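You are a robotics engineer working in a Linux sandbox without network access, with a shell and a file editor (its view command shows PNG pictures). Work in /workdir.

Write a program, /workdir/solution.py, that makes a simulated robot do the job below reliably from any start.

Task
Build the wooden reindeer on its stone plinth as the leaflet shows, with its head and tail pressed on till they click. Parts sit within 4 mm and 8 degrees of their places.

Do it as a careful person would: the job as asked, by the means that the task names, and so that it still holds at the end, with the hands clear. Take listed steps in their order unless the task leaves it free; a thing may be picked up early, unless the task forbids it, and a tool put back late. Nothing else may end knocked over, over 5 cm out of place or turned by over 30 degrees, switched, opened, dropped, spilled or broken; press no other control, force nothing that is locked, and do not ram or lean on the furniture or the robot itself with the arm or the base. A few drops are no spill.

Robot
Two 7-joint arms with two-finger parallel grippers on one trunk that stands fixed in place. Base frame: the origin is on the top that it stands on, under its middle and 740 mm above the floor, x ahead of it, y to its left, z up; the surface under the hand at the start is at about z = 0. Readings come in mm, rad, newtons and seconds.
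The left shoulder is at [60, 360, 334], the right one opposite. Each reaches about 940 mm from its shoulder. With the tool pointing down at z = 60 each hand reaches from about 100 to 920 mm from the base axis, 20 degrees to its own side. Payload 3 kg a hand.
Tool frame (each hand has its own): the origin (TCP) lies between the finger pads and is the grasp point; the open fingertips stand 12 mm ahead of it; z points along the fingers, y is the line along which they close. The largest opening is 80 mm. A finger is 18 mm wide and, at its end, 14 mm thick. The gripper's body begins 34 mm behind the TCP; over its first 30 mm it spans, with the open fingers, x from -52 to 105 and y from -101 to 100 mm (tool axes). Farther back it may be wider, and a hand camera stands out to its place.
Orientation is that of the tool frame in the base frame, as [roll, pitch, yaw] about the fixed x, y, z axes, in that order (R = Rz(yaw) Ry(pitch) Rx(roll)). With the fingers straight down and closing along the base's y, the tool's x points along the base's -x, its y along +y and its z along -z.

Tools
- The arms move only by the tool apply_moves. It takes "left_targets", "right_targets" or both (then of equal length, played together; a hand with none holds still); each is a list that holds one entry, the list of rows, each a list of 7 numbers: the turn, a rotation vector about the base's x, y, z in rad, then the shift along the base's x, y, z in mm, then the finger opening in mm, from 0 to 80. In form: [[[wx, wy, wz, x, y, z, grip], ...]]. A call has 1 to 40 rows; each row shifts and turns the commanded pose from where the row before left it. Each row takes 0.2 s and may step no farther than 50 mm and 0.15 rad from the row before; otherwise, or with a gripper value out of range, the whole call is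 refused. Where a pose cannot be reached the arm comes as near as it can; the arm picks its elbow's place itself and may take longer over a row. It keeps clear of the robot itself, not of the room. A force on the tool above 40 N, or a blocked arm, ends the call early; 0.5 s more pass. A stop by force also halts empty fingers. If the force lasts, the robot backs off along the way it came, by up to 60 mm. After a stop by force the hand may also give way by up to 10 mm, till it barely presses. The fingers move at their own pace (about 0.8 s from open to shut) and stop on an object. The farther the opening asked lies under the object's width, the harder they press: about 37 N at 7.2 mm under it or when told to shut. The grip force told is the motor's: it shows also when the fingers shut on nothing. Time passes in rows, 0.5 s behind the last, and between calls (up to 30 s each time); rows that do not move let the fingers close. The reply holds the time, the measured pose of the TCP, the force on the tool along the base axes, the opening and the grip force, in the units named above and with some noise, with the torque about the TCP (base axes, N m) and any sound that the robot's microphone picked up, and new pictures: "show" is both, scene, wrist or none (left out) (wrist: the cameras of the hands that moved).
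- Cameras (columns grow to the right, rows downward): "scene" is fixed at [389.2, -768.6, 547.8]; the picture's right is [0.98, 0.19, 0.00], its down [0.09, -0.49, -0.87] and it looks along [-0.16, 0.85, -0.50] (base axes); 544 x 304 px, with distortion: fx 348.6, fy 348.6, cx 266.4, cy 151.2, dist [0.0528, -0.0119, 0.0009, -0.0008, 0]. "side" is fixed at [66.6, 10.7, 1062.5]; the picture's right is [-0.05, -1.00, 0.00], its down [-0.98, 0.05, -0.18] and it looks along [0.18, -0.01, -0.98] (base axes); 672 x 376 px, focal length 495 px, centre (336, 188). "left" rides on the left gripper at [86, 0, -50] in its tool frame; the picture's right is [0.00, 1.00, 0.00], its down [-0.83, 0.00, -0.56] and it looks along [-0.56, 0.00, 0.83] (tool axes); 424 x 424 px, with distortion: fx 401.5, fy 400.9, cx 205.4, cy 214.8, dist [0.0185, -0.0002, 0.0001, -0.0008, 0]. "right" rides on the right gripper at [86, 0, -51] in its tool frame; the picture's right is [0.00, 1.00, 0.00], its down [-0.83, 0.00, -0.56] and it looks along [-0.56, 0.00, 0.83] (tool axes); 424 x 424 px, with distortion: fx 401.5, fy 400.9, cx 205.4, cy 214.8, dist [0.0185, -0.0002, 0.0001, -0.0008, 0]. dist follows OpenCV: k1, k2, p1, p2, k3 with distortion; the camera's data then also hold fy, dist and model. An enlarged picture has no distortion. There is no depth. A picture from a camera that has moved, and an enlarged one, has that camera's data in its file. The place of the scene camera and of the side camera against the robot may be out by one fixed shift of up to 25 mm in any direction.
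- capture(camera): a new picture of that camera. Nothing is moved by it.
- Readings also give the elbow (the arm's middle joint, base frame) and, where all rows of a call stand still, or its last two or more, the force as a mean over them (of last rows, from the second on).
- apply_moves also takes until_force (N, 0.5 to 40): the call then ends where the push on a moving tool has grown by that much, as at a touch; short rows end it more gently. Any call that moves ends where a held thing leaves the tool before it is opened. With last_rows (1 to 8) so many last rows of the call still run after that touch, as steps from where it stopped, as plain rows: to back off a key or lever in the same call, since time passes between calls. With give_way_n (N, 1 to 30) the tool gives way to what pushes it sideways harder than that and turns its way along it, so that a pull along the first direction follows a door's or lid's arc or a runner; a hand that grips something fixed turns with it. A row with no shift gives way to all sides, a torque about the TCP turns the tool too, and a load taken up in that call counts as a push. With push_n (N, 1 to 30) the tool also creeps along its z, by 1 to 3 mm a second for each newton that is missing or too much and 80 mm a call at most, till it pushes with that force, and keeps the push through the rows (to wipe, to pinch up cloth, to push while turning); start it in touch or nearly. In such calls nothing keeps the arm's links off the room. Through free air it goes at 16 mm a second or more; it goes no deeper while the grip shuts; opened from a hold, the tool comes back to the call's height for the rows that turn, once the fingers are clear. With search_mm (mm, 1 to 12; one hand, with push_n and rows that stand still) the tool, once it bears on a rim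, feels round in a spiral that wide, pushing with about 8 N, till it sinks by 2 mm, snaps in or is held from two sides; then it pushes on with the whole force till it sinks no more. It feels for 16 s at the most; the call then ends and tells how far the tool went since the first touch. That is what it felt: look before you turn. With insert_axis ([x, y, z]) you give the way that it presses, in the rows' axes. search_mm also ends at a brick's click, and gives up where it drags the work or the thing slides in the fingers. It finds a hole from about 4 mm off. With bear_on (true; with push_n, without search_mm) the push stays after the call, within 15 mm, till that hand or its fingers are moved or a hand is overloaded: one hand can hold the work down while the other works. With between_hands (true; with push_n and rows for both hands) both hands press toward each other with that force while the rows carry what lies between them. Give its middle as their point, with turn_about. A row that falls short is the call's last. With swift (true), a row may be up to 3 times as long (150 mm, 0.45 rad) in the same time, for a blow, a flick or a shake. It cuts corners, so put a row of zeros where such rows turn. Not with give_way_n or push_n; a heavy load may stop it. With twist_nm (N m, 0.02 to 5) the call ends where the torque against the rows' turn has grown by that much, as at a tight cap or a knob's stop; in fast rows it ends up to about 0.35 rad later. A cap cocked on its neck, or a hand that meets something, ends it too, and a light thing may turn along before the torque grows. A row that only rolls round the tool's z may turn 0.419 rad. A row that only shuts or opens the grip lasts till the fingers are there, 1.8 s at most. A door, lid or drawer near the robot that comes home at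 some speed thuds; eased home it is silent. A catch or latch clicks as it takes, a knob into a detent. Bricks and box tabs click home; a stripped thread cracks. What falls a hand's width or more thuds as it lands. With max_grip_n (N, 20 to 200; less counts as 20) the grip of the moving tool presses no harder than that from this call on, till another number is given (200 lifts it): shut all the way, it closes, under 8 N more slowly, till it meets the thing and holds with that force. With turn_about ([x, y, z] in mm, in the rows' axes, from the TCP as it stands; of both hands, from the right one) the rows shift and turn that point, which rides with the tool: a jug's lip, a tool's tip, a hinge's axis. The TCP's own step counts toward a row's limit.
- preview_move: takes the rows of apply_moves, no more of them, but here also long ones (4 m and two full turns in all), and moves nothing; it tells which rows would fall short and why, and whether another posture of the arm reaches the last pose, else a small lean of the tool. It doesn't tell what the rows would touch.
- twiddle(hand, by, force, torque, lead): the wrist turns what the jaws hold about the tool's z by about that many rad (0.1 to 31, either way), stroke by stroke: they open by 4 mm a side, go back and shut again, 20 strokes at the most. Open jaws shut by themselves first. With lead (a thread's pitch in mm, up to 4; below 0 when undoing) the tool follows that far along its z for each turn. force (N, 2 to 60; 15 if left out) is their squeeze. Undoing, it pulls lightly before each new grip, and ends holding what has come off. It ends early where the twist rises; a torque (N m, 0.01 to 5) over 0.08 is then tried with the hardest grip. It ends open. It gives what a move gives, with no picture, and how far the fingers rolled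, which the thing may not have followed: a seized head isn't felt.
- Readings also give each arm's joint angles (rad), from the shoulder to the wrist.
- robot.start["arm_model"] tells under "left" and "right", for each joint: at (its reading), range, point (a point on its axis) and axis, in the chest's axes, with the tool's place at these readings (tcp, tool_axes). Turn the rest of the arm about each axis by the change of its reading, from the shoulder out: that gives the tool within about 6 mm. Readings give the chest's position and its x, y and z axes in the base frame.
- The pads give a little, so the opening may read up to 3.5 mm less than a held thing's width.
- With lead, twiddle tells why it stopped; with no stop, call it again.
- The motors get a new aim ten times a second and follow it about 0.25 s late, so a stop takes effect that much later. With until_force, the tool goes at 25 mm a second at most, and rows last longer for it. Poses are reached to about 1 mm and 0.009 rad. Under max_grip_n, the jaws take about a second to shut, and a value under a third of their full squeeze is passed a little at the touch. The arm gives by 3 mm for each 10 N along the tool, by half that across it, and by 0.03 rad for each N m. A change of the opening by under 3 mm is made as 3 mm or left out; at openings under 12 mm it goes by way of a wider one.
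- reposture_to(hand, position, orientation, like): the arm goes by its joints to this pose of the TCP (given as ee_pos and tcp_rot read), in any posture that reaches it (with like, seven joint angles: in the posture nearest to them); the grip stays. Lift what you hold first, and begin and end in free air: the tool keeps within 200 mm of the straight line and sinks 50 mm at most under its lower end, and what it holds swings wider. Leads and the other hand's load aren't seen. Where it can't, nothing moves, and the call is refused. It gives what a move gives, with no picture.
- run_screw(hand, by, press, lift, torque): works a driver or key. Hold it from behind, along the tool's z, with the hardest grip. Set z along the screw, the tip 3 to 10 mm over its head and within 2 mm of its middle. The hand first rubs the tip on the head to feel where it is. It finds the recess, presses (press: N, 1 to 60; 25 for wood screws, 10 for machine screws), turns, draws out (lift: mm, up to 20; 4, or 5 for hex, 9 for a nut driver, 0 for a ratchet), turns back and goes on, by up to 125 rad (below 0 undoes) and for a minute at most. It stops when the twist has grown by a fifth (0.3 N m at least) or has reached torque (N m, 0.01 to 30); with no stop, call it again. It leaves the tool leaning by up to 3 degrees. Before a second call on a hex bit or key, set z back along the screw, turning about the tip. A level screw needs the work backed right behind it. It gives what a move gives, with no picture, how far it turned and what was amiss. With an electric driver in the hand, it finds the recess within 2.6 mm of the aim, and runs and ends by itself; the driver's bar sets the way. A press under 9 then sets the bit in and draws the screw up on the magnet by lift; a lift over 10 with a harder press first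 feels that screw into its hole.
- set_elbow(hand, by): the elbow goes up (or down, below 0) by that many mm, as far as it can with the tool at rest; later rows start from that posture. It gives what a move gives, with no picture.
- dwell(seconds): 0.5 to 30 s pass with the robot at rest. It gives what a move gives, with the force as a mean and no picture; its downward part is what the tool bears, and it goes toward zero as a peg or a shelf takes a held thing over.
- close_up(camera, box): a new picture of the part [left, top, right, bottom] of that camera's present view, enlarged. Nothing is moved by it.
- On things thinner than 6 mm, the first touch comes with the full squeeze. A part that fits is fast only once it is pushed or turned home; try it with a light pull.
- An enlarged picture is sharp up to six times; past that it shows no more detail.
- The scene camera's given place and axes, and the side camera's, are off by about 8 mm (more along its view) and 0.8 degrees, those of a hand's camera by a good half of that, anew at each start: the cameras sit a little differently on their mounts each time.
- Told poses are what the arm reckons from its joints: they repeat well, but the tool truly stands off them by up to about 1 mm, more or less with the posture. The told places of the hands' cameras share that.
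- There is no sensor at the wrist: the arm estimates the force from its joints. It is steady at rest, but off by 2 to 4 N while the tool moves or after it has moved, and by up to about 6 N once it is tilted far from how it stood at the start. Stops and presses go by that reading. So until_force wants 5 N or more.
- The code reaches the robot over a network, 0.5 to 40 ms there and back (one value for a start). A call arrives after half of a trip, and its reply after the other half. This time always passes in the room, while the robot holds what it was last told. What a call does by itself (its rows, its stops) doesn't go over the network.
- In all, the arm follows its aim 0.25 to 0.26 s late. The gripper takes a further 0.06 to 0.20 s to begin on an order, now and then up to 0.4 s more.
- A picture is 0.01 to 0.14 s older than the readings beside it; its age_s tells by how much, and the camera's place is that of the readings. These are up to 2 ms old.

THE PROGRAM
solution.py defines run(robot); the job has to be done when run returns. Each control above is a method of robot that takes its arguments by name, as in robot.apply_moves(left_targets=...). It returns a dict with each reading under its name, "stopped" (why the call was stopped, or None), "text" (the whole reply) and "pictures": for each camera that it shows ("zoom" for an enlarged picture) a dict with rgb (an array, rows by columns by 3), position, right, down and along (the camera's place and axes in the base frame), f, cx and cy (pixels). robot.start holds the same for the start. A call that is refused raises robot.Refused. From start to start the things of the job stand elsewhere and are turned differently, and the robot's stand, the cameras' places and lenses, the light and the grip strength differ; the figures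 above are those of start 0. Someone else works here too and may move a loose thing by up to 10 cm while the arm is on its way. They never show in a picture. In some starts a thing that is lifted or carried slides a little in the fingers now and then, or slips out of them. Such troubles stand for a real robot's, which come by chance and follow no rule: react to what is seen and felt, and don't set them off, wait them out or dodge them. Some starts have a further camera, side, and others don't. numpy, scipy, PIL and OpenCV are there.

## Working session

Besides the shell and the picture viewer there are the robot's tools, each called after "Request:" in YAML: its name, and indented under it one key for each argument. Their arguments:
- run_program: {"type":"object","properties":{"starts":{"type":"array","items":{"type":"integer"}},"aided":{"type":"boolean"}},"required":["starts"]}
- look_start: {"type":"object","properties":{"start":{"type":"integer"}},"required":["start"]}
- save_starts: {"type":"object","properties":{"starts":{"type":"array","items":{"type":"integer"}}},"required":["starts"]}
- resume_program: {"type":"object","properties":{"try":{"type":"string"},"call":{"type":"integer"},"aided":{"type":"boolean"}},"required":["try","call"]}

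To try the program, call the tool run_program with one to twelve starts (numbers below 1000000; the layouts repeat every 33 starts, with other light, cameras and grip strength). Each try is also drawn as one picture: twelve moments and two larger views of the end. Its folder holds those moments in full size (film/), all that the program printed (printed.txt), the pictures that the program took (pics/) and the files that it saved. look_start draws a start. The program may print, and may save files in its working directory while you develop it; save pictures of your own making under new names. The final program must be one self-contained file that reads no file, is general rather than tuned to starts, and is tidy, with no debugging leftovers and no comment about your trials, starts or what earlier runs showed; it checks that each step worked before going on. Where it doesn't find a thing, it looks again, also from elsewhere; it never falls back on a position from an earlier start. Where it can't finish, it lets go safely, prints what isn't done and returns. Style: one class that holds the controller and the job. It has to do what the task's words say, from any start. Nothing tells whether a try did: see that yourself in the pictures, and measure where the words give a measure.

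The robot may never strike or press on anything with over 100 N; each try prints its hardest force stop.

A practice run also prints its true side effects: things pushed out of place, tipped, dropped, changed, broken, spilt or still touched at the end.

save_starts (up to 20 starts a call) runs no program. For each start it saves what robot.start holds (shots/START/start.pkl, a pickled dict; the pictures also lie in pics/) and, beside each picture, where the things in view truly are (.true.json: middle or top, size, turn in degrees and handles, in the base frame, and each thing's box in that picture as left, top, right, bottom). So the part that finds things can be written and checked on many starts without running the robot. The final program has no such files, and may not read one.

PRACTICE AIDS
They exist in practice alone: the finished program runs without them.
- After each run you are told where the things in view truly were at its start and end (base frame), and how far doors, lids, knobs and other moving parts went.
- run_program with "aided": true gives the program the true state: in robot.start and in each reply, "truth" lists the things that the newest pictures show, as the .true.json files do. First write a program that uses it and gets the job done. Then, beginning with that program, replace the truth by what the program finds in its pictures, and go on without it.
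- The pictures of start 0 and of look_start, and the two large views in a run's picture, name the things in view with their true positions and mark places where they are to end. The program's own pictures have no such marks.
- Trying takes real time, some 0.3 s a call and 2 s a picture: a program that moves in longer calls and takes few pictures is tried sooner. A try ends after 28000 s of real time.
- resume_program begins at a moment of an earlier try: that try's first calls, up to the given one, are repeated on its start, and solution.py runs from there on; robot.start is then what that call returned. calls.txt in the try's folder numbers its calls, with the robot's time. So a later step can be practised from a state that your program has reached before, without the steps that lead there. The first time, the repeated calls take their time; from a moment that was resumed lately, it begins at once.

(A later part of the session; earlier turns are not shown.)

```bash
cd /workdir && sed -n 1,330p dev/d_job.py
```

```text
    # ------------------------------------------------------------ getting to know the table

    def rise(self):
        """Lift both hands clear of whatever stands on the table, and park them."""
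        for hand in HANDS:
            x, y, z = self.tool(hand)[:3, 3]
            self.move(hand, frame([min(x, 500), np.clip(y, -500, 400), max(z, 400)], self.tool(hand)[:3, :3]), 40)
            self.park(hand)

    def overview(self, again):
        """Pictures of the whole table from above; from other places when it is looked over again."""
        views = []
        for hand, side in zip(HANDS, (1, -1)):
            for place in ((230, 430), (440, 380), (460, 100), (190, 130)):
                target = np.r_[np.multiply(place, [1, side]) + again * self.random.uniform(-90, 90, 2), 0]
                if self.look(hand, target, 76 if again else 90, [500]):
                    views.append(self.snap(hand))
            self.park(hand)
        return views

    def on_table(self, place):
        """Whether a place lies on the table's top, outside the robot's feet and the camera post."""
        feet = [np.linalg.norm(place[:2] - arm.points[0, :2] + [10, 0]) for arm in self.arms.values()]
        return (-70 < place[0] < self.bounds.far - 5 and self.bounds.right < place[1] < self.bounds.left - 5
                and min(feet) > 96 and np.linalg.norm(place[:2]) > 55)

    def doubt(self, thing):
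        """How much less a find counts for lying along a wall's foot, or where a closer look has found nothing."""
        x, y, _ = middle(thing)
        return 0.15 * (x > self.bounds.far - 20 or y > self.bounds.left - 20) + 0.08 * sum(
            decoy.kind == thing.kind and np.linalg.norm(middle(decoy) - middle(thing)) < 25 for decoy in self.decoys)

    def find_parts(self, views, wanted, known):
        """The wanted parts (a list of kinds), as far as views show them in places that known things don't fill."""
        backs, found = [thing for thing in self.built if thing.kind == "body"], []
        for tone in sorted({PARTS[kind].tone for kind in wanted}):
            places = [(place, FLOORS) for place in spots(views, tone, self.tints, 30) if self.on_table(place)]
            for body in backs if tone != "wood" else ():
                top = carry(body.pose, [0, 0, 40])[2]
                places += [(place, (top,)) for place in spots(views, tone, self.tints, top + 8)
                           if box_distance(np.r_[place, top], *boxes_of(body)[0][:2]) < 10]
            found += filter(None, [identify(views, kind, place, 26, self.tints, known, 3, floors)
                                   for place, floors in places for kind in sorted(set(wanted)) if PARTS[kind].tone == tone])
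        wanted, parts = list(wanted), []
        for thing in found:
            thing.score -= self.doubt(thing)
        for thing in sorted(found, key=lambda thing: -thing.score):
            if thing.kind in wanted and thing.score > 0.25 and not any(overlap(thing, other) for other in [*parts, *known]):
                wanted.remove(thing.kind)
                parts.append(thing)
        return sorted(parts, key=lambda thing: -thing.pose[2, 2])

    def survey(self):
        """Find the plinth, the edges of the table and the leaflet, calibrate the cameras, and find the parts."""
        for again in (False, True, True):
            views = self.overview(again)
            self.tints = {hand: table_tint([view for view in views if view.hand == hand]) for hand in HANDS}
            plinth, bounds = find_plinth(views, self.tints), find_room(views, self.tints)
            sheet = find_sheet(views, self.tints, bounds)
            if plinth and sheet.match > 0.35:
                self.bounds, self.sheet, self.built = bounds, sheet, [plinth]
                if self.calibrate(plinth):
                    break
        else:
            raise RuntimeError("the plinth and the leaflet were not both found")
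        for view in views:
            view.pose = view.told @ self.mounts[view.hand]
        self.bounds = find_room(views, self.tints)
        self.follow_sheet(views)
        self.boards = find_boards(views, self.tints)
        self.loose = self.find_parts(views, ORDER, self.built)
        if sum(thing.score > 0.48 for thing in self.loose) < len(ORDER):
            self.search()

    def calibrate(self, plinth):
        """Fit the places of both hand cameras to pictures of the plinth. False if they don't agree."""
        views, unseen = [], [slab([0, -900, 0], [900, 900, 110])]
        for hand in HANDS:
            own = []
            for along, reach in ((-50, 250), (50, 390), (40, 250), (-40, 390)):
                if self.look(hand, carry(plinth.pose, [along, 0, 0]), 55, [reach, reach + 40], own, blinds_of([self.sheet]),
                             self.obstacles() + self.robot_obstacles(hand) + unseen):
                    own.append(self.snap(hand))
            views += own
            self.park(hand)
        plinth.slack = LEVEL
        mounts = {hand: np.eye(4) for hand in HANDS}
        fit(views, [plinth], (9, 7, 5, 3.5, 2.5, 1.5, 1, 0.6, 0.4), mounts=mounts)
        if len(views) < 6 or min(agreement([view], plinth) for view in views) < 0.4:
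            return False
        self.mounts = mounts
        return True

    def search(self, *sure):
        """Look over the whole table again: for what stands on it, and the parts to be fitted but those that are sure."""
        views, wanted = self.overview(True), list(self.missing())
        self.follow_sheet(views)
        self.follow_plinth(views)
        for new in find_boards(views, self.tints):
            if new.match > 0.45 and all(spacing(old, new) > 4 for old in self.boards):
                self.boards = [new] + [old for old in self.boards if spacing(old, new) > 200]
        for thing in sure:
            wanted.remove(thing.kind)
        found = [*self.find_parts(views, wanted, [*self.built, *sure]), *sure]
        for old in self.loose:
            missing = sum(thing.kind == old.kind for thing in found + self.built) < ORDER.count(old.kind)
            if missing and not any(overlap(old, new) for new in found):
                found.append(old)
        self.loose = found

    def follow_sheet(self, views):
        """Take over the leaflet's place where views show it well, and mark it as barring their sight."""
        found = find_sheet(views, self.tints, self.bounds)
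        if found.match > min(0.6, self.sheet.match - 0.05):
            self.sheet = found
        for view in views:
            view.blinds += blinds_of([self.sheet])

    def follow_plinth(self, views):
        """If views show that the plinth has been moved, move all that is built along with it."""
        found, old = find_plinth(views, self.tints), self.built[0].pose
        if found:
            pose = fitted(views, make_thing("plinth", found.pose, LEVEL), (4, 2.5, 1.5, 1)).pose
            motion = min(pose @ FLIPPED, key=lambda twin: angle(twin[:3, 0], old[:3, 0])) @ inverse(old)
            corners = carry(old, found.model.corners)
            if np.abs(carry(motion, corners) - corners).max() > 2.5:
                for thing in self.built:
                    thing.pose = motion @ thing.pose

    def handiest(self, point, reach):
        """Both hands, first the one whose shoulder is more nearly at this reach from a point."""
        return sorted(HANDS, key=lambda hand: abs(np.linalg.norm((point - self.arms[hand].points[0])[:2]) - reach))

    def views_of(self, hand, points, elevation, reach, span, blinds=()):
        """Two pictures of points from different sides, as far as a hand's camera gets there."""
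        views = []
        for _ in range(2):
            if self.look(hand, points, elevation, [reach, reach + 60], views, blinds_of([*blinds, self.sheet])):
                views.append(self.snap(hand, np.mean(points, 0), span))
        return views

    def inspect(self, thing, look_round=True):
        """Measure a loose part from close by. If it isn't there, look for it nearby. False if it is gone."""
        hand = self.handiest(middle(thing), 330)[0]
        self.make_way(hand)
        others = without(self.loose + self.built, thing)
        points = middle(thing) + 0.3 * thing.model.radius * CORNERS
        views = self.views_of(hand, points, 58, 250, 3.2 * thing.model.radius + 30, others)
        found = len(views) == 2 and recognise(views, thing, self.tints, others)
        if found:
            thing.pose = refined(views, found)
            for board in self.boards:
                board.pose = fitted(views, make_thing("board", board.pose, TRIM), (3, 2, 1.2, 0.7)).pose
            return True
        if look_round:
            for found in self.find_parts(self.views_of(hand, points, 76, 400, 600, others), [thing.kind], others):
                thing.pose = found.pose
                return self.inspect(thing, False)
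        return False

    def locate(self, kind):
        """The last listed loose part of this kind, freshly measured; or None after a new search of the table."""
        for thing in [thing for thing in self.loose if thing.kind == kind][-1:]:
            expected = copy.copy(thing)
            if self.inspect(thing):
                if spacing(thing, expected) > 12:  # other things may have moved with it
                    self.search(thing)
                return thing
            self.loose = without(self.loose, thing)
            self.decoys.append(thing)
        self.search()
        return None

    # ------------------------------------------------------------ planning

    def seats(self, kind):
        """The poses that a part of this kind may still take."""
        seats = self.offset @ parent_of(kind, self.built).pose @ PARTS[kind].seats
        taken = [thing.pose[:3, 3] for thing in self.built if thing.kind == kind]
        return np.array([seat for seat in seats if all(np.linalg.norm(seat[:3, 3] - place) > 8 for place in taken)])

    def choice(self, kind, seats):
        """The seats to be tried first: for a leg the farther one, for the body that with more room round the head."""
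        if kind == "leg":
            return seats[[seats[:, 0, 3].argmax()]]
        if kind != "body":
            return seats
        heads = carry(seats, [43, 0, 130])
        room = distance(heads[:, None], 0.0, self.obstacles(*self.built, *self.loose)[1:], 170)
        shoulders = np.array([arm.points[0] for arm in self.arms.values()])
        reach = np.linalg.norm(heads[:, None, :2] - shoulders[:, :2], axis=2)
        return seats[[np.argmax(room - 0.5 * np.maximum(0, 400 - reach).sum(1) - 0.05 * reach[:, 1])]]

    def free_spots(self, thing):
        """A few roomy spots on the table for a part, if possible far from everything tall."""
        places = np.array([(x, y, 10.0) for x in range(150, 640, 20)
                           for y in range(int(self.bounds.right) + 110, int(self.bounds.left) - 80, 20)])
        room, headroom = (distance(places[:, None] + height * Z, 0.0, self.obstacles(thing)[1:] + self.feet(), 180)
                          for height in (0, 130))
        merit = np.minimum(room, headroom - 50) - np.linalg.norm(places[:, :2] - [350, 0], axis=1) / 50
        merit[room < thing.model.radius + 12] = -np.inf
        spots, least = [], merit.max() - 50
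        while len(spots) < 4 and merit.max() > least:
            spots.append(places[merit.argmax()] * [1, 1, 0])
            merit[np.linalg.norm(places - spots[-1], axis=1) < 110] = -np.inf
        return np.reshape(spots, (-1, 3))

    def edge_spots(self, thing):
        """A few free spots for a part along the boards' edges, where a hand can come at it from lower down."""
        ways = turn(Z, [0, 90, 180, 270])
        inset, outside = ([[x, y, 0] for y in (-55, 55)] for x in (132 - thing.model.radius, 220))
        places, hands = (np.reshape([carry(board.pose, points @ ways) for board in self.boards], (-1, 1, 3))
                         for points in (inset, outside))
        obstacles = self.obstacles(thing, *self.boards)[1:] + self.feet()
        room = np.minimum(distance(places, thing.model.radius, obstacles, 80), distance(hands + 30 * Z, 50.0, obstacles, 80))
        return places[[k for k in np.argsort(-room)[:4] if room[k] > 25], 0]

    def free_rests(self, thing, downs):
        """Poses in which a part could lie on free spots, with one of these sides down."""
        spots = np.vstack([self.free_spots(thing), self.edge_spots(thing)])
        poses = resting(thing.model, [(down, 0, range(0, 360, 45)) for down in downs])
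        return (frame(spots[:, None]) @ poses).reshape(-1, 4, 4)

    def strain(self, thing, tools, rises):
        """By hand and grasp: the arm's effort, and its postures drawn back, at the part, and risen with it."""
        effort, joints = np.zeros((2, len(tools))), np.zeros((2, len(tools), 3, 7))
        for k, hand in enumerate(HANDS if len(tools) else ()):
            joints[k], effort[k] = self.postures(
                hand, course(tools, rises), self.obstacles(thing) + self.robot_obstacles(hand, PARKED),
                seeds=int(np.clip(3000 / len(tools), 6, 40)))
        for hand, miss in self.misses:
            effort[HANDS.index(hand), (np.abs(tools - miss)[:, :3] < [0.4, 0.4, 0.4, 20]).all((1, 2))] += 7
        return effort, joints

    def efforts(self, thing, poses, rises, costs, onward, most):
        """Grasp costs with the arms' effort added, by hand, direction, offset and pose; and the arms' postures.

        Postures are sought only for so many grasps as promise most with their onward costs.
        """
        holds, bound = grasps(thing.kind)[0], costs + onward[..., None]
        order = np.argsort(bound.min(1), axis=None)[:min(most, np.isfinite(bound.min(1)).sum())]
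        way, pose = np.unravel_index(order, bound[:, 0].shape)
        effort = np.full((2,) + bound[:, 0].shape, np.inf)
        joints = np.zeros(effort.shape + (3, 7))
        effort[:, way, pose], joints[:, way, pose] = self.strain(
            thing, poses[pose] @ holds[way, bound[way, :, pose].argmin(1)], rises[pose])
        return costs + effort[:, :, None], joints

    def plan(self, thing, goals, detour, tight):
        """The best hand, grasp and postures to take a part to one of these goals, or None.

        With a detour the part may instead be laid down where it can be taken in a better way.
        A tight plan leaves less room round the hand.
        """
        kind, twins = thing.kind, PARTS[thing.kind].twins
        holds, widths, own = grasps(kind)
        starts, ends = upright_twin(thing) @ twins, (goals[:, None] @ twins).reshape(-1, 4, 4)
        top = max(carry(other.pose, other.model.corners)[:, 2].max() for other in self.built)
        heights = np.maximum(top + 22 - carry(ends, thing.model.corners)[..., 2].min(1), PARTS[kind].depth + 40)
        fixed, margin, most = self.obstacles(thing) + self.feet(7 * tight), 3.5 if tight else 6, 1400 if detour else 400
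        picks = grasp_costs(kind, starts, fixed, margin, 60) + own[..., None]
        places, place_joints = self.efforts(
            thing, ends, heights, grasp_costs(kind, ends, fixed, 4, 45), own if detour else picks.min(2), most)
        rests = self.free_rests(thing, PARTS[kind].lays) if detour else []
        if len(rests):
            rises = np.full(len(rests), LIFT)
            lays, lay_joints = self.efforts(thing, rests, rises, grasp_costs(kind, rests, fixed, 6, 60), own, most)
            onward = places.min(3)
            for _ in range(3):
                via = lays + (lays + (onward + own)[..., None]).min((0, 1, 2)) + 0.5
                onward = np.minimum(onward, via.min(3))
            ends, heights = np.vstack([ends, rests]), np.r_[heights, rises]
            places, place_joints = np.concatenate([places, via], 3), np.concatenate([place_joints, lay_joints], 2)
        picks, pick_joints = self.efforts(thing, starts, np.full(len(starts), LIFT), picks, places.min((0, 3)), most)
        total = picks.min(3) + places.min(3)
        best = k, way, offset = np.unravel_index(total.argmin(), total.shape)
        if not np.isfinite(total[best]):
            return None
        i, j = picks[best].argmin(), places[best].argmin()
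        return Record(cost=total[best], hand=HANDS[k], hold=holds[way, offset], width=widths[way], margin=margin,
                      give=8, lift=LIFT * Z, start=starts[i], pick_joints=pick_joints[k, way, i],
                      final=j < len(ends) - len(rests), twin=twins[j % len(twins)], goal=ends[j], height=heights[j],
                      place_joints=place_joints[k, way, j])

    def best_plan(self, thing):
        """A direct plan if there is a good one; else one with a detour, or with less room for the fingers."""
        seats = self.seats(thing.kind)
        choice, plans = self.choice(thing.kind, seats), []
        for goals, detour, tight in ((choice, False, False), (choice, True, False), (seats, True, True)):
            plans += filter(None, [self.plan(thing, goals, detour, tight)])
            if any(plan.cost < (16 if detour else 7) for plan in plans):
                break
        return min((plan for plan in plans if plan.cost < 16), key=lambda plan: plan.cost, default=None)

    def pinch_plan(self, thing):
        """The best way to pinch a part just as it lies, so as to lay it down in a better way; or None."""
        found, obstacles = [], self.obstacles(thing) + self.feet(5)
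        for axes in downward(HALF_ROUND, SLANTS).reshape(-1, 3, 3):
            tools, widths, costs = pinches(thing, axes)
            order = np.argsort(costs + 99 * (finger_room(tools, widths + 7, obstacles, 1) < 1))[:40]
            for flip in FLIPPED if len(order) else ():
                turned_tools = tools[order] @ flip
                way_out = carry(frame(-np.outer([8, 20, 35], axes[:, 2])) @ thing.pose, thing.model.skin)
                total = costs[order] + crowding(turned_tools, widths[order], obstacles, 3.5, 0) \
                    + layings(thing.kind, inverse(thing.pose) @ turned_tools)[1].min(1) \
                    + (angle(axes[:, 2], -Z) / 50) ** 2 + distance(way_out, 0.0, obstacles, 0).min() ** 2
                if total.min() < 30:
                    found.append((turned_tools[total.argmin()], widths[order][total.argmin()], total.min()))
        if not found:
            return None
        tools, widths, costs = map(np.array, zip(*found))
        effort, joints = self.strain(thing, tools, np.zeros(len(tools)))
        k, i = np.unravel_index((costs + effort).argmin(), effort.shape)
        return None if np.isinf(effort[k, i]) else Record(
            cost=costs[i] + effort[k, i], hand=HANDS[k], hold=inverse(thing.pose) @ tools[i], width=widths[i], margin=3.5,
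            give=widths[i], lift=-APPROACH * tools[i, :3, 2], start=thing.pose, pick_joints=joints[k, i])

    def neighbours(self, thing):
        """The loose parts near a part, the nearest first."""
        near = [other for other in without(self.loose, thing) if spacing(other, thing) < 220]
        return sorted(near, key=lambda other: spacing(other, thing) - other.model.radius)

    def blocker(self, thing):
        """The loose part that most keeps the fingers from a part, or None."""
        starts, own = upright_twin(thing) @ PARTS[thing.kind].twins, grasps(thing.kind)[2][..., None]
        return min([None, *self.neighbours(thing)], key=lambda other: bool(other) + (
            grasp_costs(thing.kind, starts, self.obstacles(thing, other) + self.feet(), 6, 60) + own).min())

    # ------------------------------------------------------------ taking a part and laying it down
```

```bash
cd /workdir && sed -n 330,756p dev/d_job.py
```

```text
    def settle(self, hand, goal, point=(0, 0, 0), within=0.35):
        """Go to a pose, and make up for what the arm falls short of it at a point of the tool. False if it stays off."""
        shift = goal[:3, 3] - self.tool(hand)[:3, 3]
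        if np.linalg.norm(shift) < 3:
            self.move(hand, self.corrected(hand, goal), 8, still=1)
        elif not self.move(hand, goal, 8, still=1, until_force=10 if shift[2] < 0 else 30):
            return False
        for leave in within + 0.06 * np.arange(9):
            error = twist_between(self.tool(hand), goal, point)
            if np.linalg.norm(error[3:5]) < leave and abs(error[5]) < 2 * leave and np.linalg.norm(error[:3]) < 0.014:
                break
            if np.linalg.norm(error[3:]) > 4:
                break
            self.move(hand, nudged(self.aim[hand], 0.8 * error, carry(self.aim[hand], point)), 8, still=1)
        return np.linalg.norm(twist_between(self.tool(hand), goal, point)[3:5]) < within + 1

    def corrected(self, hand, goal):
        """The aim that brings the tool to a goal if the arm stays as far off its aim as it is now."""
        return goal @ inverse(self.tool(hand)) @ self.aim[hand]

    def lower(self, hand, length, force, step):
        """Go down till the push has grown by a force. True if it has."""
        count = int(np.ceil(length / (30 * step)))
        return any(not self.move(hand, shifted(self.aim[hand], -length / count * Z), step, until_force=force)
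                   for _ in range(count))

    def held(self, hand):
        """The held part, where the hand's reading puts it."""
        load, tool = self.load[hand], self.tool(hand)
        load.thing.pose, load.thing.slack, load.thing.slack_axes = tool @ load.grip, HELD, tool[:3, :3]
        load.thing.pivot = carry(inverse(load.grip), [0, 0, 3])
        return load.thing

    def come_near(self, hand, joints, pose):
        """Go to a pose among the parts, if possible from above them and feeling the way down. False if it doesn't get there."""
        rise = ABOVE_PARTS - carry(pose, HAND_MARKS)[:, 2].min()
        poses = shifted(pose, np.outer([1 / 3, 2 / 3, 1], rise * Z))
        above, good = solve(self.arms[hand], poses, np.tile(joints, (3, 1)))
        room = self.room_for(hand, above, self.obstacles() + self.robot_obstacles(hand))[:, :2].min()
        if not (rise > 5 and good.all() and room > 2 and self.travel(hand, above[-1], poses[-1]) and self.in_reach(hand, pose)):
            return self.travel(hand, joints, pose)
        if self.move(hand, pose, 5, until_force=10):
            return True
        self.move(hand, poses[-1], 10)
        return False

    def reach_for(self, thing, plan):
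        """Bring the open fingers round a part. False if it isn't where it was, or if they don't get there."""
        hand, others = plan.hand, without(self.loose + self.built, thing)
        thing.pose = plan.start
        self.make_way(hand)
        self.jaws(hand, plan.width + 2 * plan.margin)
        if self.come_near(hand, plan.pick_joints[0], backed(thing.pose @ plan.hold, APPROACH)):
            view = self.snap(hand, middle(thing), 2.6 * thing.model.radius + 20)
            view.blinds += blinds_of(others) + blinds_of(self.boards, -1)
            seen = fitted([view], make_thing(thing.kind, thing.pose, KNOWN), (2.5, 1.5, 1, 0.6, 0.4))
            if seen.match < 0.42:
                return False
            thing.pose = seen.pose
            grasp = thing.pose @ plan.hold
            if self.in_reach(hand, grasp, shifted(grasp, plan.lift / 2)):
                if self.move(hand, backed(grasp, 4), 6, until_force=9):
                    self.settle(hand, backed(grasp, 3), within=0.6)
                    self.move(hand, self.corrected(hand, grasp), 1, until_force=7)
                if np.linalg.norm(twist_between(grasp, self.tool(hand))[3:]) < 2.8:
                    return True
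                self.move(hand, backed(grasp, APPROACH), 6)
                self.misses += itertools.product(HANDS, grasp @ FLIPPED)
                return False
        self.misses.append((hand, plan.start @ plan.hold))
        return False

    def pick(self, thing, plan):
        """Take a part and lift it. False if it isn't in the hand afterwards."""
        hand = plan.hand
        if not self.reach_for(thing, plan):
            return False
        self.jaws(hand, 0)
        self.loose = without(self.loose, thing)
        self.load[hand] = Record(thing=thing, opening=plan.width + 8, grip=inverse(plan.hold))
        if not (self.holding(hand) and -plan.give < self.gap(hand) - plan.width < 4):
            self.misses.append((hand, plan.start @ plan.hold))
            self.loose.append(self.let_go(hand))
            return False
        for share, step in ((0.27, 3), (0.73, 10)):
            if self.holding(hand):
                self.move(hand, shifted(self.aim[hand], share * plan.lift), step)
        return self.holding(hand)

    def let_go(self, hand):
        """Open the fingers and draw the hand back along them. Returns the part that they held."""
        thing, opening = self.held(hand), self.load[hand].opening
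        self.load[hand] = None
        self.jaws(hand, opening)
        self.move(hand, backed(self.aim[hand], APPROACH), 6)
        return make_thing(thing.kind, thing.pose)

    def lay_down(self, hand):
        """Lower the held part till it touches down or the hand all but touches the table, and let go of it."""
        room = self.hand_room(hand, self.tool(hand)[None], self.obstacles()[:1], 200)[0]
        self.lower(hand, min(lowest(self.held(hand)) + 3, room - 1) - 25, 8, 5)
        if self.holding(hand):
            self.lower(hand, 25, 6, 1.2)
        self.loose.append(fallen(self.let_go(hand)))

    def put_away(self, hand):
        """Lay the held part on a free spot of the table, on the handiest side that the grip allows."""
        thing, grip = self.held(hand), self.load[hand].grip
        heights, costs = (array[0] for array in layings(thing.kind, inverse(grip)[None]))
        axes = downward(range(0, 360, 30), SLANTS)
        tools = frame(-(axes @ carry(grip, thing.model.centre)) * [1, 1, 0] + np.outer(heights, Z), axes)
        tools = shifted(tools, self.free_spots(thing)[:, None, None]).reshape(-1, 4, 4)
        self.make_way(hand)
        room = self.hand_room(hand, tools, self.obstacles()[1:] + self.feet())
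        costs = np.where(room > 12, np.resize(costs, len(tools)), np.inf)
        if self.holding(hand) and self.go_to_best(hand, shifted(tools, LIFT * Z), costs, sink=LIFT):
            self.lay_down(hand)

    def clear_hand(self, hand):
        """Empty a hand after a step went wrong; False if it can't. A part that has left it is expected below it."""
        if self.load[hand] and self.holding(hand):
            self.move(hand, shifted(self.aim[hand], 40 * Z), 6)
            self.put_away(hand)
        if self.load[hand] and not self.holding(hand):
            self.loose.append(fallen(self.held(hand)))
            self.load[hand] = None
            self.move(hand, shifted(self.aim[hand], 30 * Z), 10)
        return self.load[hand] is None

    # ------------------------------------------------------------ fitting a part

    def goal_of(self, kind, plan):
        """The free seat next to the planned one, turned as the plan has it."""
        return min(self.seats(kind) @ plan.twin,
                   key=lambda goal: np.linalg.norm(twist_between(goal, plan.goal) * [100, 100, 100, 1, 1, 1]))

    def carry_over(self, hand, goal, plan):
        """Carry the held part to where it hovers over a goal. False if it doesn't get there."""
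        tool = goal @ inverse(self.load[hand].grip)
        self.make_way(hand)
        joints, cost = self.postures(hand, course(tool[None], [plan.height]), self.obstacles() + self.robot_obstacles(hand),
                                     12, plan.place_joints[0])
        if np.isfinite(cost[0]) and self.travel(hand, joints[0, 2], shifted(tool, plan.height * Z)):
            plan.place_joints = joints[0]
            if self.holding(hand) and self.in_reach(hand, tool):
                return True
        if self.holding(hand):
            self.misses.append((hand, tool))
        return False

    def watch(self, hand, plan, earlier=()):
        """Bring the other hand's camera to where it sees the held part meet its seat."""
        thing = self.held(hand)
        part, goal = PARTS[thing.kind], self.goal_of(thing.kind, plan)
        hover = shifted(goal, (part.depth + 9) * Z)
        entries = carry(goal @ inverse(plan.twin), part.tips) + (part.depth + 1) * Z
        points = np.vstack([entries + offset for offset in (4 * X, -4 * X, 4 * Y, -4 * Y, 6 * Z)])
        blinds = blinds_of(self.built + self.loose + [self.sheet]) + [
            (thing.model, hover, -0.2), (hand_shape(round(self.gap(hand)), True), hover @ inverse(self.load[hand].grip), 3)]
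        obstacles = self.obstacles() + self.robot_obstacles(OTHER[hand], np.vstack([self.joints(hand), plan.place_joints]))
        return self.look(OTHER[hand], points, 25, [200, 260, 330, 420], earlier, blinds, obstacles, self.tool(hand)[:3, 1])

    def stands_still(self, camera):
        """Whether a camera sees what is built where it was. If not, it looks for the plinth from above."""
        view, things = self.snap(camera), [copy.copy(thing) for thing in self.built]
        fit([view], [], (3, 2, 1.2, 0.7), things)
        if max(agreement([view], thing, without(things, thing)) for thing in things) > 0.55:
            return True
        self.follow_plinth(self.views_of(camera, [middle(self.built[0])], 62, 430, 900))
        return False

    def close_view(self, camera, thing, goal):
        """A picture that spans a part and its seat."""
        points = np.vstack([carry(pose, thing.model.corners) for pose in (thing.pose, goal)])
        return self.snap(camera, (points.min(0) + points.max(0)) / 2, np.linalg.norm(np.ptp(points, axis=0)) + 25)

    def note_parent(self, thing):
        """Take over where a fit of a part has found what that part goes onto."""
        self.offset = parent_of(thing.kind, thing.joined).pose @ inverse(parent_of(thing.kind, self.built).pose)

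    def measure(self, hand, views, slack, least):
        """Fit the held part and what it goes onto to views. Returns how well the part matches, or 0 if less than asked."""
        thing = self.held(hand)
        thing.slack = slack
        best = best_fit(views, [moved(thing, slip) for slip in (SLIPS if slack is HELD else SLIPS[:1])], self.built)
        if best.match < least:
            return 0
        self.note_parent(best)
        self.load[hand].grip = inverse(self.tool(hand)) @ best.pose
        return best.match

    def align(self, hand, plan, height):
        """Hold the part over its seat, at a height above where they meet. False if the arm doesn't get there."""
        kind, grip = self.held(hand).kind, self.load[hand].grip
        tip = carry(grip @ inverse(plan.twin), np.mean(PARTS[kind].tips, 0))
        goal = shifted(self.goal_of(kind, plan), (PARTS[kind].depth + height) * Z)
        return self.settle(hand, goal @ inverse(grip), tip, 0.3 if height < 5 else 1.5) and self.holding(hand)

    def both_views(self, hand, plan):
        """Pictures of the held part and its seat: the other hand's, and the holding hand's."""
        thing = self.held(hand)
        return [self.close_view(camera, thing, self.goal_of(thing.kind, plan)) for camera in (OTHER[hand], hand)]

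    def line_up(self, hand, plan, least):
        """Bring the held part to just above its seat, by the pictures of both hands. False if it isn't seen well."""
        if not self.align(hand, plan, 26):
            return False
        views = self.both_views(hand, plan)
        if self.measure(hand, views, HELD, least):
            self.align(hand, plan, 9)
            views = self.both_views(hand, plan)
        if self.holding(hand) and self.watch(hand, plan, views[:1]):
            views.append(self.close_view(OTHER[hand], self.held(hand), self.goal_of(self.held(hand).kind, plan)))
        match = self.holding(hand) and self.measure(hand, views, HELD, least)
        return bool(match and self.align(hand, plan, 2)
                    and self.measure(hand, self.both_views(hand, plan), FIRM, match - 0.14) and self.align(hand, plan, 1.2))

    def shortfall(self, hand, plan):
        """How far the held part stands above its seat."""
        thing = self.held(hand)
        return thing.pose[2, 3] - self.goal_of(thing.kind, plan)[2, 3]

    def press(self, hand, length):
        """Push down in short steps till something clicks, the push is firm or a length is used up; then ease off."""
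        rest, floor = self.force(hand)[2], self.tool(hand)[2, 3] - length
        for _ in range(20):
            push = self.force(hand)[2] - rest
            if self.clicked or push > 31 or self.tool(hand)[2, 3] < floor or self.lower(hand, 2, max(5, 36 - push), 1):
                break
        self.move(hand, self.tool(hand))

    def slide_home(self, hand, plan, feel):
        """Slide the lined-up part onto its seat; if it bears on the rim, maybe feel for the way in. True if it is in."""
        part = PARTS[self.held(hand).kind]
        self.lower(hand, part.depth + 5, 7, 1)
        if feel and self.holding(hand) and self.shortfall(hand, plan) > part.depth - 3:
            self.move(hand, self.aim[hand], still=2, push_n=9, search_mm=3, insert_axis=[0, 0, -1])
            self.aim[hand] = self.tool(hand)
        if not self.holding(hand) or self.shortfall(hand, plan) > part.depth - 3:
            return False
        if part.clicks:
            self.press(hand, self.shortfall(hand, plan) + 4)
        elif self.shortfall(hand, plan) > 1.5:
            self.lower(hand, self.shortfall(hand, plan) + 5, 14, 0.7)
        return part.clicks or self.shortfall(hand, plan) < 3

    def insert(self, hand, plan):
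        """Carry the held part over its seat, line it up and slide it home. False if that didn't work."""
        kind, self.clicked = self.held(hand).kind, False
        for _ in range(2):
            goal = self.goal_of(kind, plan)
            if not self.carry_over(hand, goal, plan):
                return False
            if not self.watch(hand, plan):
                self.misses.append((hand, goal @ inverse(self.load[hand].grip)))
                return False
            if self.stands_still(OTHER[hand]):
                break
        return any(self.holding(hand) and self.line_up(hand, plan, 0.54 - 0.03 * attempt)
                   and self.slide_home(hand, plan, attempt > 0) for attempt in range(4))

    def seen_on_seat(self, kind, seat):
        """The part as the cameras see it on or just above a seat, from where they are or else from elsewhere; or None."""
        starts = on_seat(kind, seat)
        best = best_fit([self.close_view(hand, starts[0], shifted(seat, 10 * Z)) for hand in HANDS], starts, self.built)
        if best.match < 0.55:
            self.loose.append(starts[0])
            hand = self.handiest(seat[:3, 3], 400)[0]
            self.make_way(hand)
            points = carry(seat, MODELS[kind].corners[::4])
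            views = self.views_of(hand, points, 35, 250, 2 * MODELS[kind].radius + 70, self.built)
            best = best_fit(views, starts, self.built)
            self.loose.pop()
        if best.match < 0.5:
            return None
        self.note_parent(best)
        return make_thing(kind, best.pose)

    def touch(self, point, stroke, obstacles):
        """Set a hand's shut fingertips on a point, with room to make a stroke from there. Returns the hand, or None."""
        slants = np.array([-40, -20, 0, 20, 40])
        tips = [[(-slant / 6, y, 12.3) for y in (-11, -7, 7, 11)] for slant in slants]
        tools = (frame(point, downward(range(0, 360, 30), slants))[:, :, None] @ inverse(frame(tips))).reshape(-1, 4, 4)
        room = np.minimum.reduce([np.minimum(finger_room(at, 0, obstacles), palm_room(at, obstacles))
                                  for at in (tools, shifted(tools, stroke / 2), shifted(tools, stroke))])
        lead = point - carry(tools, [0, 0, 12.3])
        costs = (angle(tools[:, :3, 2], -Z) / 12) ** 2 + 8 / np.maximum(room, 1) \
            + np.linalg.norm(lead - 7 * unit(stroke), axis=1) / 4
        for hand in self.handiest(point, 520) if room.max() > 1.5 else ():
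            self.make_way(hand)
            self.jaws(hand, 0)
            if self.go_to_best(hand, shifted(tools, 30 * Z), np.where(room > 1.5, costs, np.inf), sink=30):
                self.lower(hand, 34, 6, 1.2)
                return hand
        return None

    def thumb(self, thing):
        """Press a part home with the shut fingertips."""
        self.loose.append(thing)
        hand = self.touch(carry(thing.pose, [0, 0, thing.model.corners[:, 2].max()]), -10 * Z, self.obstacles(thing))
        if hand:
            self.press(hand, PARTS[thing.kind].depth + 3)
            self.move(hand, shifted(self.aim[hand], APPROACH * Z), 6)
        self.loose.pop()

    def drag(self, thing):
        """Draw a cramped part toward free room, with the fingertips on its top. False if they can't get there."""
        points, obstacles = carry(thing.pose, thing.model.skin), self.obstacles(thing) + self.feet()
        depths = points[:, 2].max() - points[:, 2]
        tops = [points[depths < 0.7].mean(0), *self.random.permutation(points[depths < 3])[:8]]
        ways = turn(Z, ROUND) @ X
        room = sum(distance(points + length * ways[:, None], 0.0, obstacles[1:], 100) for length in (10, 25, 50))
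        for stroke, top in itertools.product(30 * ways[np.argsort(-room)[:3]], tops):
            hand = self.touch(top, stroke, obstacles)
            if hand:
                self.move(hand, shifted(self.aim[hand], -1.2 * Z))
                self.move(hand, shifted(self.aim[hand], stroke), 2, until_force=14)
                self.move(hand, shifted(self.aim[hand], APPROACH * Z), 6)
                thing.pose = shifted(thing.pose, stroke / 2)
                return True
        return False

    def confirm(self, released, plan):
        """See that a part that has left the hand sits on its seat, and press it on if it has still to click.

        False if it doesn't sit there; it is then listed as loose.
        """
        kind, part = released.kind, PARTS[released.kind]
        seat = self.goal_of(kind, plan) @ inverse(plan.twin)
        thing = self.seen_on_seat(kind, seat) if np.linalg.norm((released.pose - seat)[:2, 3]) < 40 else None
        if thing is None:
            self.loose.append(fallen(released))
            return False
        seat = self.goal_of(kind, plan) @ inverse(plan.twin)
        error = twist_between(seat, thing.pose)
        turned_by = np.degrees(np.linalg.norm(error[:2] if len(part.twins) > 2 else error[:3]))
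        if turned_by < 7 and np.linalg.norm(error[3:5]) < 3:
            for _ in range(2 * part.clicks):
                if not self.clicked:
                    self.thumb(thing)
                    thing.pose, error[5] = shifted(thing.pose, -error[5] * Z), 0
            if error[5] < 3:
                self.built.append(make_thing(kind, inverse(self.offset) @ seat @ frame(axes=spin(error[2] * Z))))
                return True
        self.loose.append(thing)
        return False

    def lay_aside(self, thing, plan):
        """Take a part to the place on the table that a plan has for it."""
        if self.pick(thing, plan) and self.carry_over(plan.hand, plan.goal, plan):
            self.lay_down(plan.hand)

    def clear_away(self, thing):
        """Take a part that is in the way to a free spot. False if there is no plan for that."""
        for downs in (PARTS[thing.kind].lays, [-thing.pose[2, :3]]) if self.inspect(thing) else ():
            plan = self.plan(thing, self.free_rests(thing, downs), False, False)
            if plan:
                self.lay_aside(thing, plan)
                return True
        return False

    def make_room(self, thing):
        """Help a part that can't be taken to its seat: pinch it and lay it elsewhere, clear its way, or drag it clear."""
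        plan = None if pegged(thing) else self.pinch_plan(thing)
        if plan:
            return self.pick(thing, plan) and self.put_away(plan.hand)
        blocker = self.blocker(thing)
        return (blocker and self.clear_away(blocker) or not pegged(thing) and self.drag(thing)
                or any(self.clear_away(other) for other in without(self.neighbours(thing), blocker)))

    def fit_part(self, kind):
        """One attempt to bring a part of this kind to its seat, or nearer to it. True if it sits there afterwards."""
        self.offset, thing = np.eye(4), self.locate(kind)
        if thing is None:
            return False
        plan = self.best_plan(thing)
        if plan is None:
            self.make_room(thing)
        elif not plan.final:
            self.lay_aside(thing, plan)
        elif self.pick(thing, plan) and (self.insert(plan.hand, plan) or not self.holding(plan.hand)):
            return self.confirm(self.let_go(plan.hand), plan)
        return False

    def attempt(self, kind):
        """Empty the hands and fit a part. If an arm has met something unforeseen, look the table over first."""
        try:
            if not all([self.clear_hand(hand) for hand in HANDS]):
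                return False
            if self.bumped:
                self.search()
                self.bumped = False
            return self.fit_part(kind)
        except InterruptedError as error:
            print(f"Stopped: {error}.")
            self.bumped = True
            return False

    def missing(self):
        """The kinds of the parts that are still to be fitted."""
        return ORDER[len(self.built[1:]):]

    def build(self):
        self.rise()
        self.survey()
        for kind in ORDER:
            if not any(self.attempt(kind) for _ in range(ATTEMPTS)):
                raise RuntimeError(f"the {kind} could not be fitted")
            if PARTS[kind].clicks and not self.clicked:
                print(f"The {kind} was pressed on firmly, but no click was heard.")

    def withdraw(self):
        """Lay down whatever is still held, and take both hands out of the way."""
        for step in (self.clear_hand, self.park):
            for hand in HANDS * 2:
                with contextlib.suppress(InterruptedError, self.robot.Refused):
                    step(hand)


def run(robot):
    builder = ReindeerBuilder(robot)
    try:
        builder.build()
    except Exception as error:
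        print(f"Not finished: {error}. Still to be fitted: {', '.join(builder.missing())}.")
    builder.withdraw()
```

```bash
cd /workdir && sed -n '235,345p' runs/028_start401/calls.txt | awk '{printf "%s:%s:%s ", $1,$2,substr($4,1,5)} END {print ""}'; ls runs/028_start401/pics | grep png | wc -l; ls runs/028_start401/pics | grep png | tr '\n' ' ' | cut -c1-3500
```

```text
235:371.7:apply 236:372.7:apply 237:373.6:apply 238:374.5:apply 239:379.9:apply 240:384.9:apply 241:385.9:apply 242:388.0:apply 243:388.0:close 244:388.1:close 245:391.0:repos 246:393.6:repos 247:395.4:repos 248:395.4:close 249:398.4:repos 250:398.4:close 251:411.4:repos 252:411.4:close 253:413.0:repos 254:414.1:repos 255:414.1:close 256:418.1:repos 257:418.1:close 258:419.6:repos 259:419.6:close 260:421.2:repos 261:421.2:close 262:423.3:repos 263:423.3:close 264:424.9:repos 265:426.5:repos 266:426.5:close 267:427.8:repos 268:427.8:close 269:428.9:repos 270:428.9:close 271:430.4:repos 272:430.4:close 273:431.9:repos 274:450.6:repos 275:450.6:close 276:451.9:repos 277:452.0:close 278:453.4:repos 279:453.4:close 280:455.1:repos 281:455.1:close 282:457.7:repos 283:459.4:repos 284:459.4:close 285:460.8:repos 286:460.8:close 287:462.4:repos 288:462.4:close 289:463.6:repos 290:463.7:close 291:465.9:repos 292:484.5:repos 293:484.5:close 294:486.6:repos 295:486.6:close 296:488.1:repos 297:488.2:close 298:489.6:repos 299:489.7:close 300:491.1:repos 301:493.6:repos 302:493.6:close 303:494.9:repos 304:495.0:close 305:496.3:repos 306:496.3:close 307:497.8:repos 308:497.8:close 309:499.7:repos 310:519.9:repos 311:520.0:close 312:521.2:repos 313:521.2:close 314:522.7:repos 315:522.7:close 316:524.2:repos 317:524.3:close 318:526.5:repos 319:528.1:repos 320:528.1:close 321:529.5:repos 322:529.5:close 323:531.0:repos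 324:531.0:close 325:532.5:repos 326:532.6:close 327:534.9:repos 328:556.9:repos 329:556.9:close 330:559.1:repos 331:559.1:close 332:560.4:repos 333:560.4:close 334:561.6:repos 335:561.7:close 336:564.0:repos 337:566.5:repos 338:566.5:close 339:568.0:repos 340:568.0:close 341:569.8:repos 342:569.8:close 343:571.0:repos 344:571.0:close 345:572.7:repos 
260
000_left.png 000_right.png 000_scene.png 000_side.png 007_zoom.png 009_zoom.png 012_zoom.png 014_zoom.png 018_zoom.png 020_zoom.png 022_zoom.png 025_zoom.png 029_zoom.png 031_zoom.png 035_zoom.png 038_zoom.png 043_zoom.png 046_zoom.png 048_zoom.png 051_zoom.png 057_zoom.png 060_zoom.png 069_zoom.png 087_zoom.png 089_zoom.png 090_zoom.png 093_zoom.png 094_zoom.png 098_zoom.png 104_zoom.png 105_zoom.png 113_zoom.png 114_zoom.png 121_zoom.png 123_zoom.png 130_zoom.png 145_zoom.png 147_zoom.png 148_zoom.png 151_zoom.png 152_zoom.png 156_zoom.png 161_zoom.png 162_zoom.png 170_zoom.png 171_zoom.png 175_zoom.png 177_zoom.png 185_zoom.png 201_zoom.png 203_zoom.png 204_zoom.png 206_zoom.png 207_zoom.png 210_zoom.png 217_zoom.png 218_zoom.png 225_zoom.png 226_zoom.png 232_zoom.png 235_zoom.png 243_zoom.png 257_zoom.png 259_zoom.png 260_zoom.png 262_zoom.png 263_zoom.png 265_zoom.png 267_zoom.png 268_zoom.png 278_zoom.png 279_zoom.png 284_zoom.png 286_zoom.png 288_zoom.png 291_zoom.png 294_zoom.png 296_zoom.png 298_zoom.png 300_zoom.png 303_zoom.png 305_zoom.png 307_zoom.png 309_zoom.png 313_zoom.png 315_zoom.png 317_zoom.png 319_zoom.png 322_zoom.png 324_zoom.png 326_zoom.png 328_zoom.png 332_zoom.png 334_zoom.png 336_zoom.png 338_zoom.png 341_zoom.png 343_zoom.png 345_zoom.png 347_zoom.png 351_zoom.png 353_zoom.png 355_zoom.png 357_zoom.png 360_zoom.png 362_zoom.png 364_zoom.png 366_zoom.png 370_zoom.png 372_zoom.png 374_zoom.png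 376_zoom.png 379_zoom.png 381_zoom.png 383_zoom.png 385_zoom.png 389_zoom.png 391_zoom.png 393_zoom.png 395_zoom.png 398_zoom.png 400_zoom.png 402_zoom.png 404_zoom.png 408_zoom.png 410_zoom.png 412_zoom.png 414_zoom.png 417_zoom.png 419_zoom.png 421_zoom.png 423_zoom.png 426_zoom.png 429_zoom.png 431_zoom.png 433_zoom.png 436_zoom.png 438_zoom.png 440_zoom.png 442_zoom.png 446_zoom.png 448_zoom.png 450_zoom.png 452_zoom.png 455_zoom.png 457_zoom.png 459_zoom.png 461_zoom.png 465_zoom.png 467_zoom.png 469_zoom.png 471_zoom.png 474_zoom.png 476_zoom.png 478_zoom.png 480_zoom.png 483_zoom.png 485_zoom.png 488_zoom.png 490_zoom.png 493_zoom.png 495_zoom.png 497_zoom.png 499_zoom.png 502_zoom.png 504_zoom.png 506_zoom.png 508_zoom.png 512_zoom.png 514_zoom.png 516_zoom.png 518_zoom.png 521_zoom.png 523_zoom.png 525_zoom.png 527_zoom.png 530_zoom.png 532_zoom.png 535_zoom.png 537_zoom.png 540_zoom.png 542_zoom.png 544_zoom.png 546_zoom.png 549_zoom.png 551_zoom.png 553_zoom.png 555_zoom.png 559_zoom.png 561_zoom.png 563_zoom.png 565_zoom.png 568_zoom.png 570_zoom.png 572_zoom.png 574_zoom.png 577_zoom.png 579_zoom.png 581_zoom.png 583_zoom.png 587_zoom.png 589_zoom.png 591_zoom.png 593_zoom.png 596_zoom.png 598_zoom.png 600_zoom.png 602_zoom.png 605_zoom.png 607_zoom.png 609_zoom.png 611_zoom.png 615_zoom.png 617_zoom.png 619_zoom.png 621_zoom.png 624_zoom.png 626_zoom.png 628_zoom.png 630_zoom.png 633_zoom.png 635_zoom.png 637_zoom.png 639_zoom.png 642_zoom.png 644_zoom.png 646_zoom.png 648_zoom.png 652_zoom.png 654_zoom.png 656_zoom.png 658_zoom.png 661_zoom.png 663_zoom.png 665_zoom.png 667_zoom.png 671_zoom.png 673_zoom.png 675_zoom.png 677_zoom.png 680_zoom.png 682_zoom.png 684_zoom.png 686_zoom.png 689_zoom.png 691_zoom.png 693_zoom.png 695_zoom.png 698_zoom.png 700_zoom.png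 702_zoom.png 704_zoom.png 708_zoom.png 710_zoom.png 712_zoom.png 714_zoom.png 717_zoom.png 719_zoom.png 721_zoom.png 723_zoom.png 
```

```bash
cd /workdir && . dev/env.sh && cat dev/mont.py; cat dev/env.sh; sed -n '205,250p' runs/028_start401/calls.txt | tr '\n' ';'; rm -f /tmp/m.png; python - <<'E'
import cv2, numpy as np
names=[243,257,259,260,262,263,265,267,268,278,279,284]
ims=[]
for n in names:
    im=cv2.imread(f'/workdir/runs/028_start401/pics/{n:03d}_zoom.png')
    im=cv2.resize(im,(380,380)); cv2.putText(im,str(n),(5,20),0,0.7,(0,255,255),2); ims.append(im)
cv2.imwrite('/tmp/m.png',np.vstack([np.hstack(ims[i:i+4]) for i in range(0,12,4)]))
E
```

```text
import sys,cv2,numpy as np
def mont(files,cols,out='/tmp/m.png',scale=1.0,rot=False):
    ims=[cv2.imread(f) if isinstance(f,str) else f for f in files]
    if rot: ims=[i[::-1,::-1] for i in ims]
    if scale!=1: ims=[cv2.resize(i,None,fx=scale,fy=scale,interpolation=cv2.INTER_CUBIC if scale>1 else cv2.INTER_AREA) for i in ims]
    h=max(i.shape[0] for i in ims); w=max(i.shape[1] for i in ims)
    rows=(len(ims)+cols-1)//cols
    W=np.zeros((rows*h,cols*w,3),np.uint8)
    for k,i in enumerate(ims): W[(k//cols)*h:(k//cols)*h+i.shape[0],(k%cols)*w:(k%cols)*w+i.shape[1]]=i
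    cv2.imwrite(out,W)
if __name__=='__main__':
    a=sys.argv[1:]; out=a[0]; cols=int(a[1]); sc=float(a[2]); mont(a[3:],cols,out,abs(sc),sc<0)
export OMP_NUM_THREADS=1 OPENBLAS_NUM_THREADS=1 PYTHONPATH=/workdir/dev:$PYTHONPATH
205 335.5 s apply_moves;206 337.3 s reposture_to;207 339.1 s reposture_to;208 339.1 s preview_move;209 341.9 s apply_moves;210 341.9 s close_up;211 342.0 s preview_move;212 344.2 s apply_moves;213 345.1 s apply_moves;214 346.2 s apply_moves;215 347.2 s apply_moves;216 348.9 s apply_moves;217 350.4 s apply_moves;218 352.8 s reposture_to;219 354.2 s reposture_to;220 356.6 s reposture_to;221 356.6 s preview_move;222 359.8 s reposture_to;223 359.8 s close_up;224 361.2 s apply_moves;225 361.2 s close_up;226 361.2 s close_up;227 363.9 s apply_moves;228 363.9 s close_up;229 363.9 s close_up;230 367.8 s reposture_to;231 367.9 s close_up;232 370.6 s apply_moves;233 370.7 s close_up;234 370.7 s close_up;235 371.7 s apply_moves;236 372.7 s apply_moves;237 373.6 s apply_moves;238 374.5 s apply_moves;239 379.9 s apply_moves;240 384.9 s apply_moves;241 385.9 s apply_moves;242 388.0 s apply_moves;243 388.0 s close_up;244 388.1 s close_up;245 391.0 s reposture_to;246 393.6 s reposture_to;247 395.4 s reposture_to;248 395.4 s close_up;249 398.4 s reposture_to;250 398.4 s close_up;
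```

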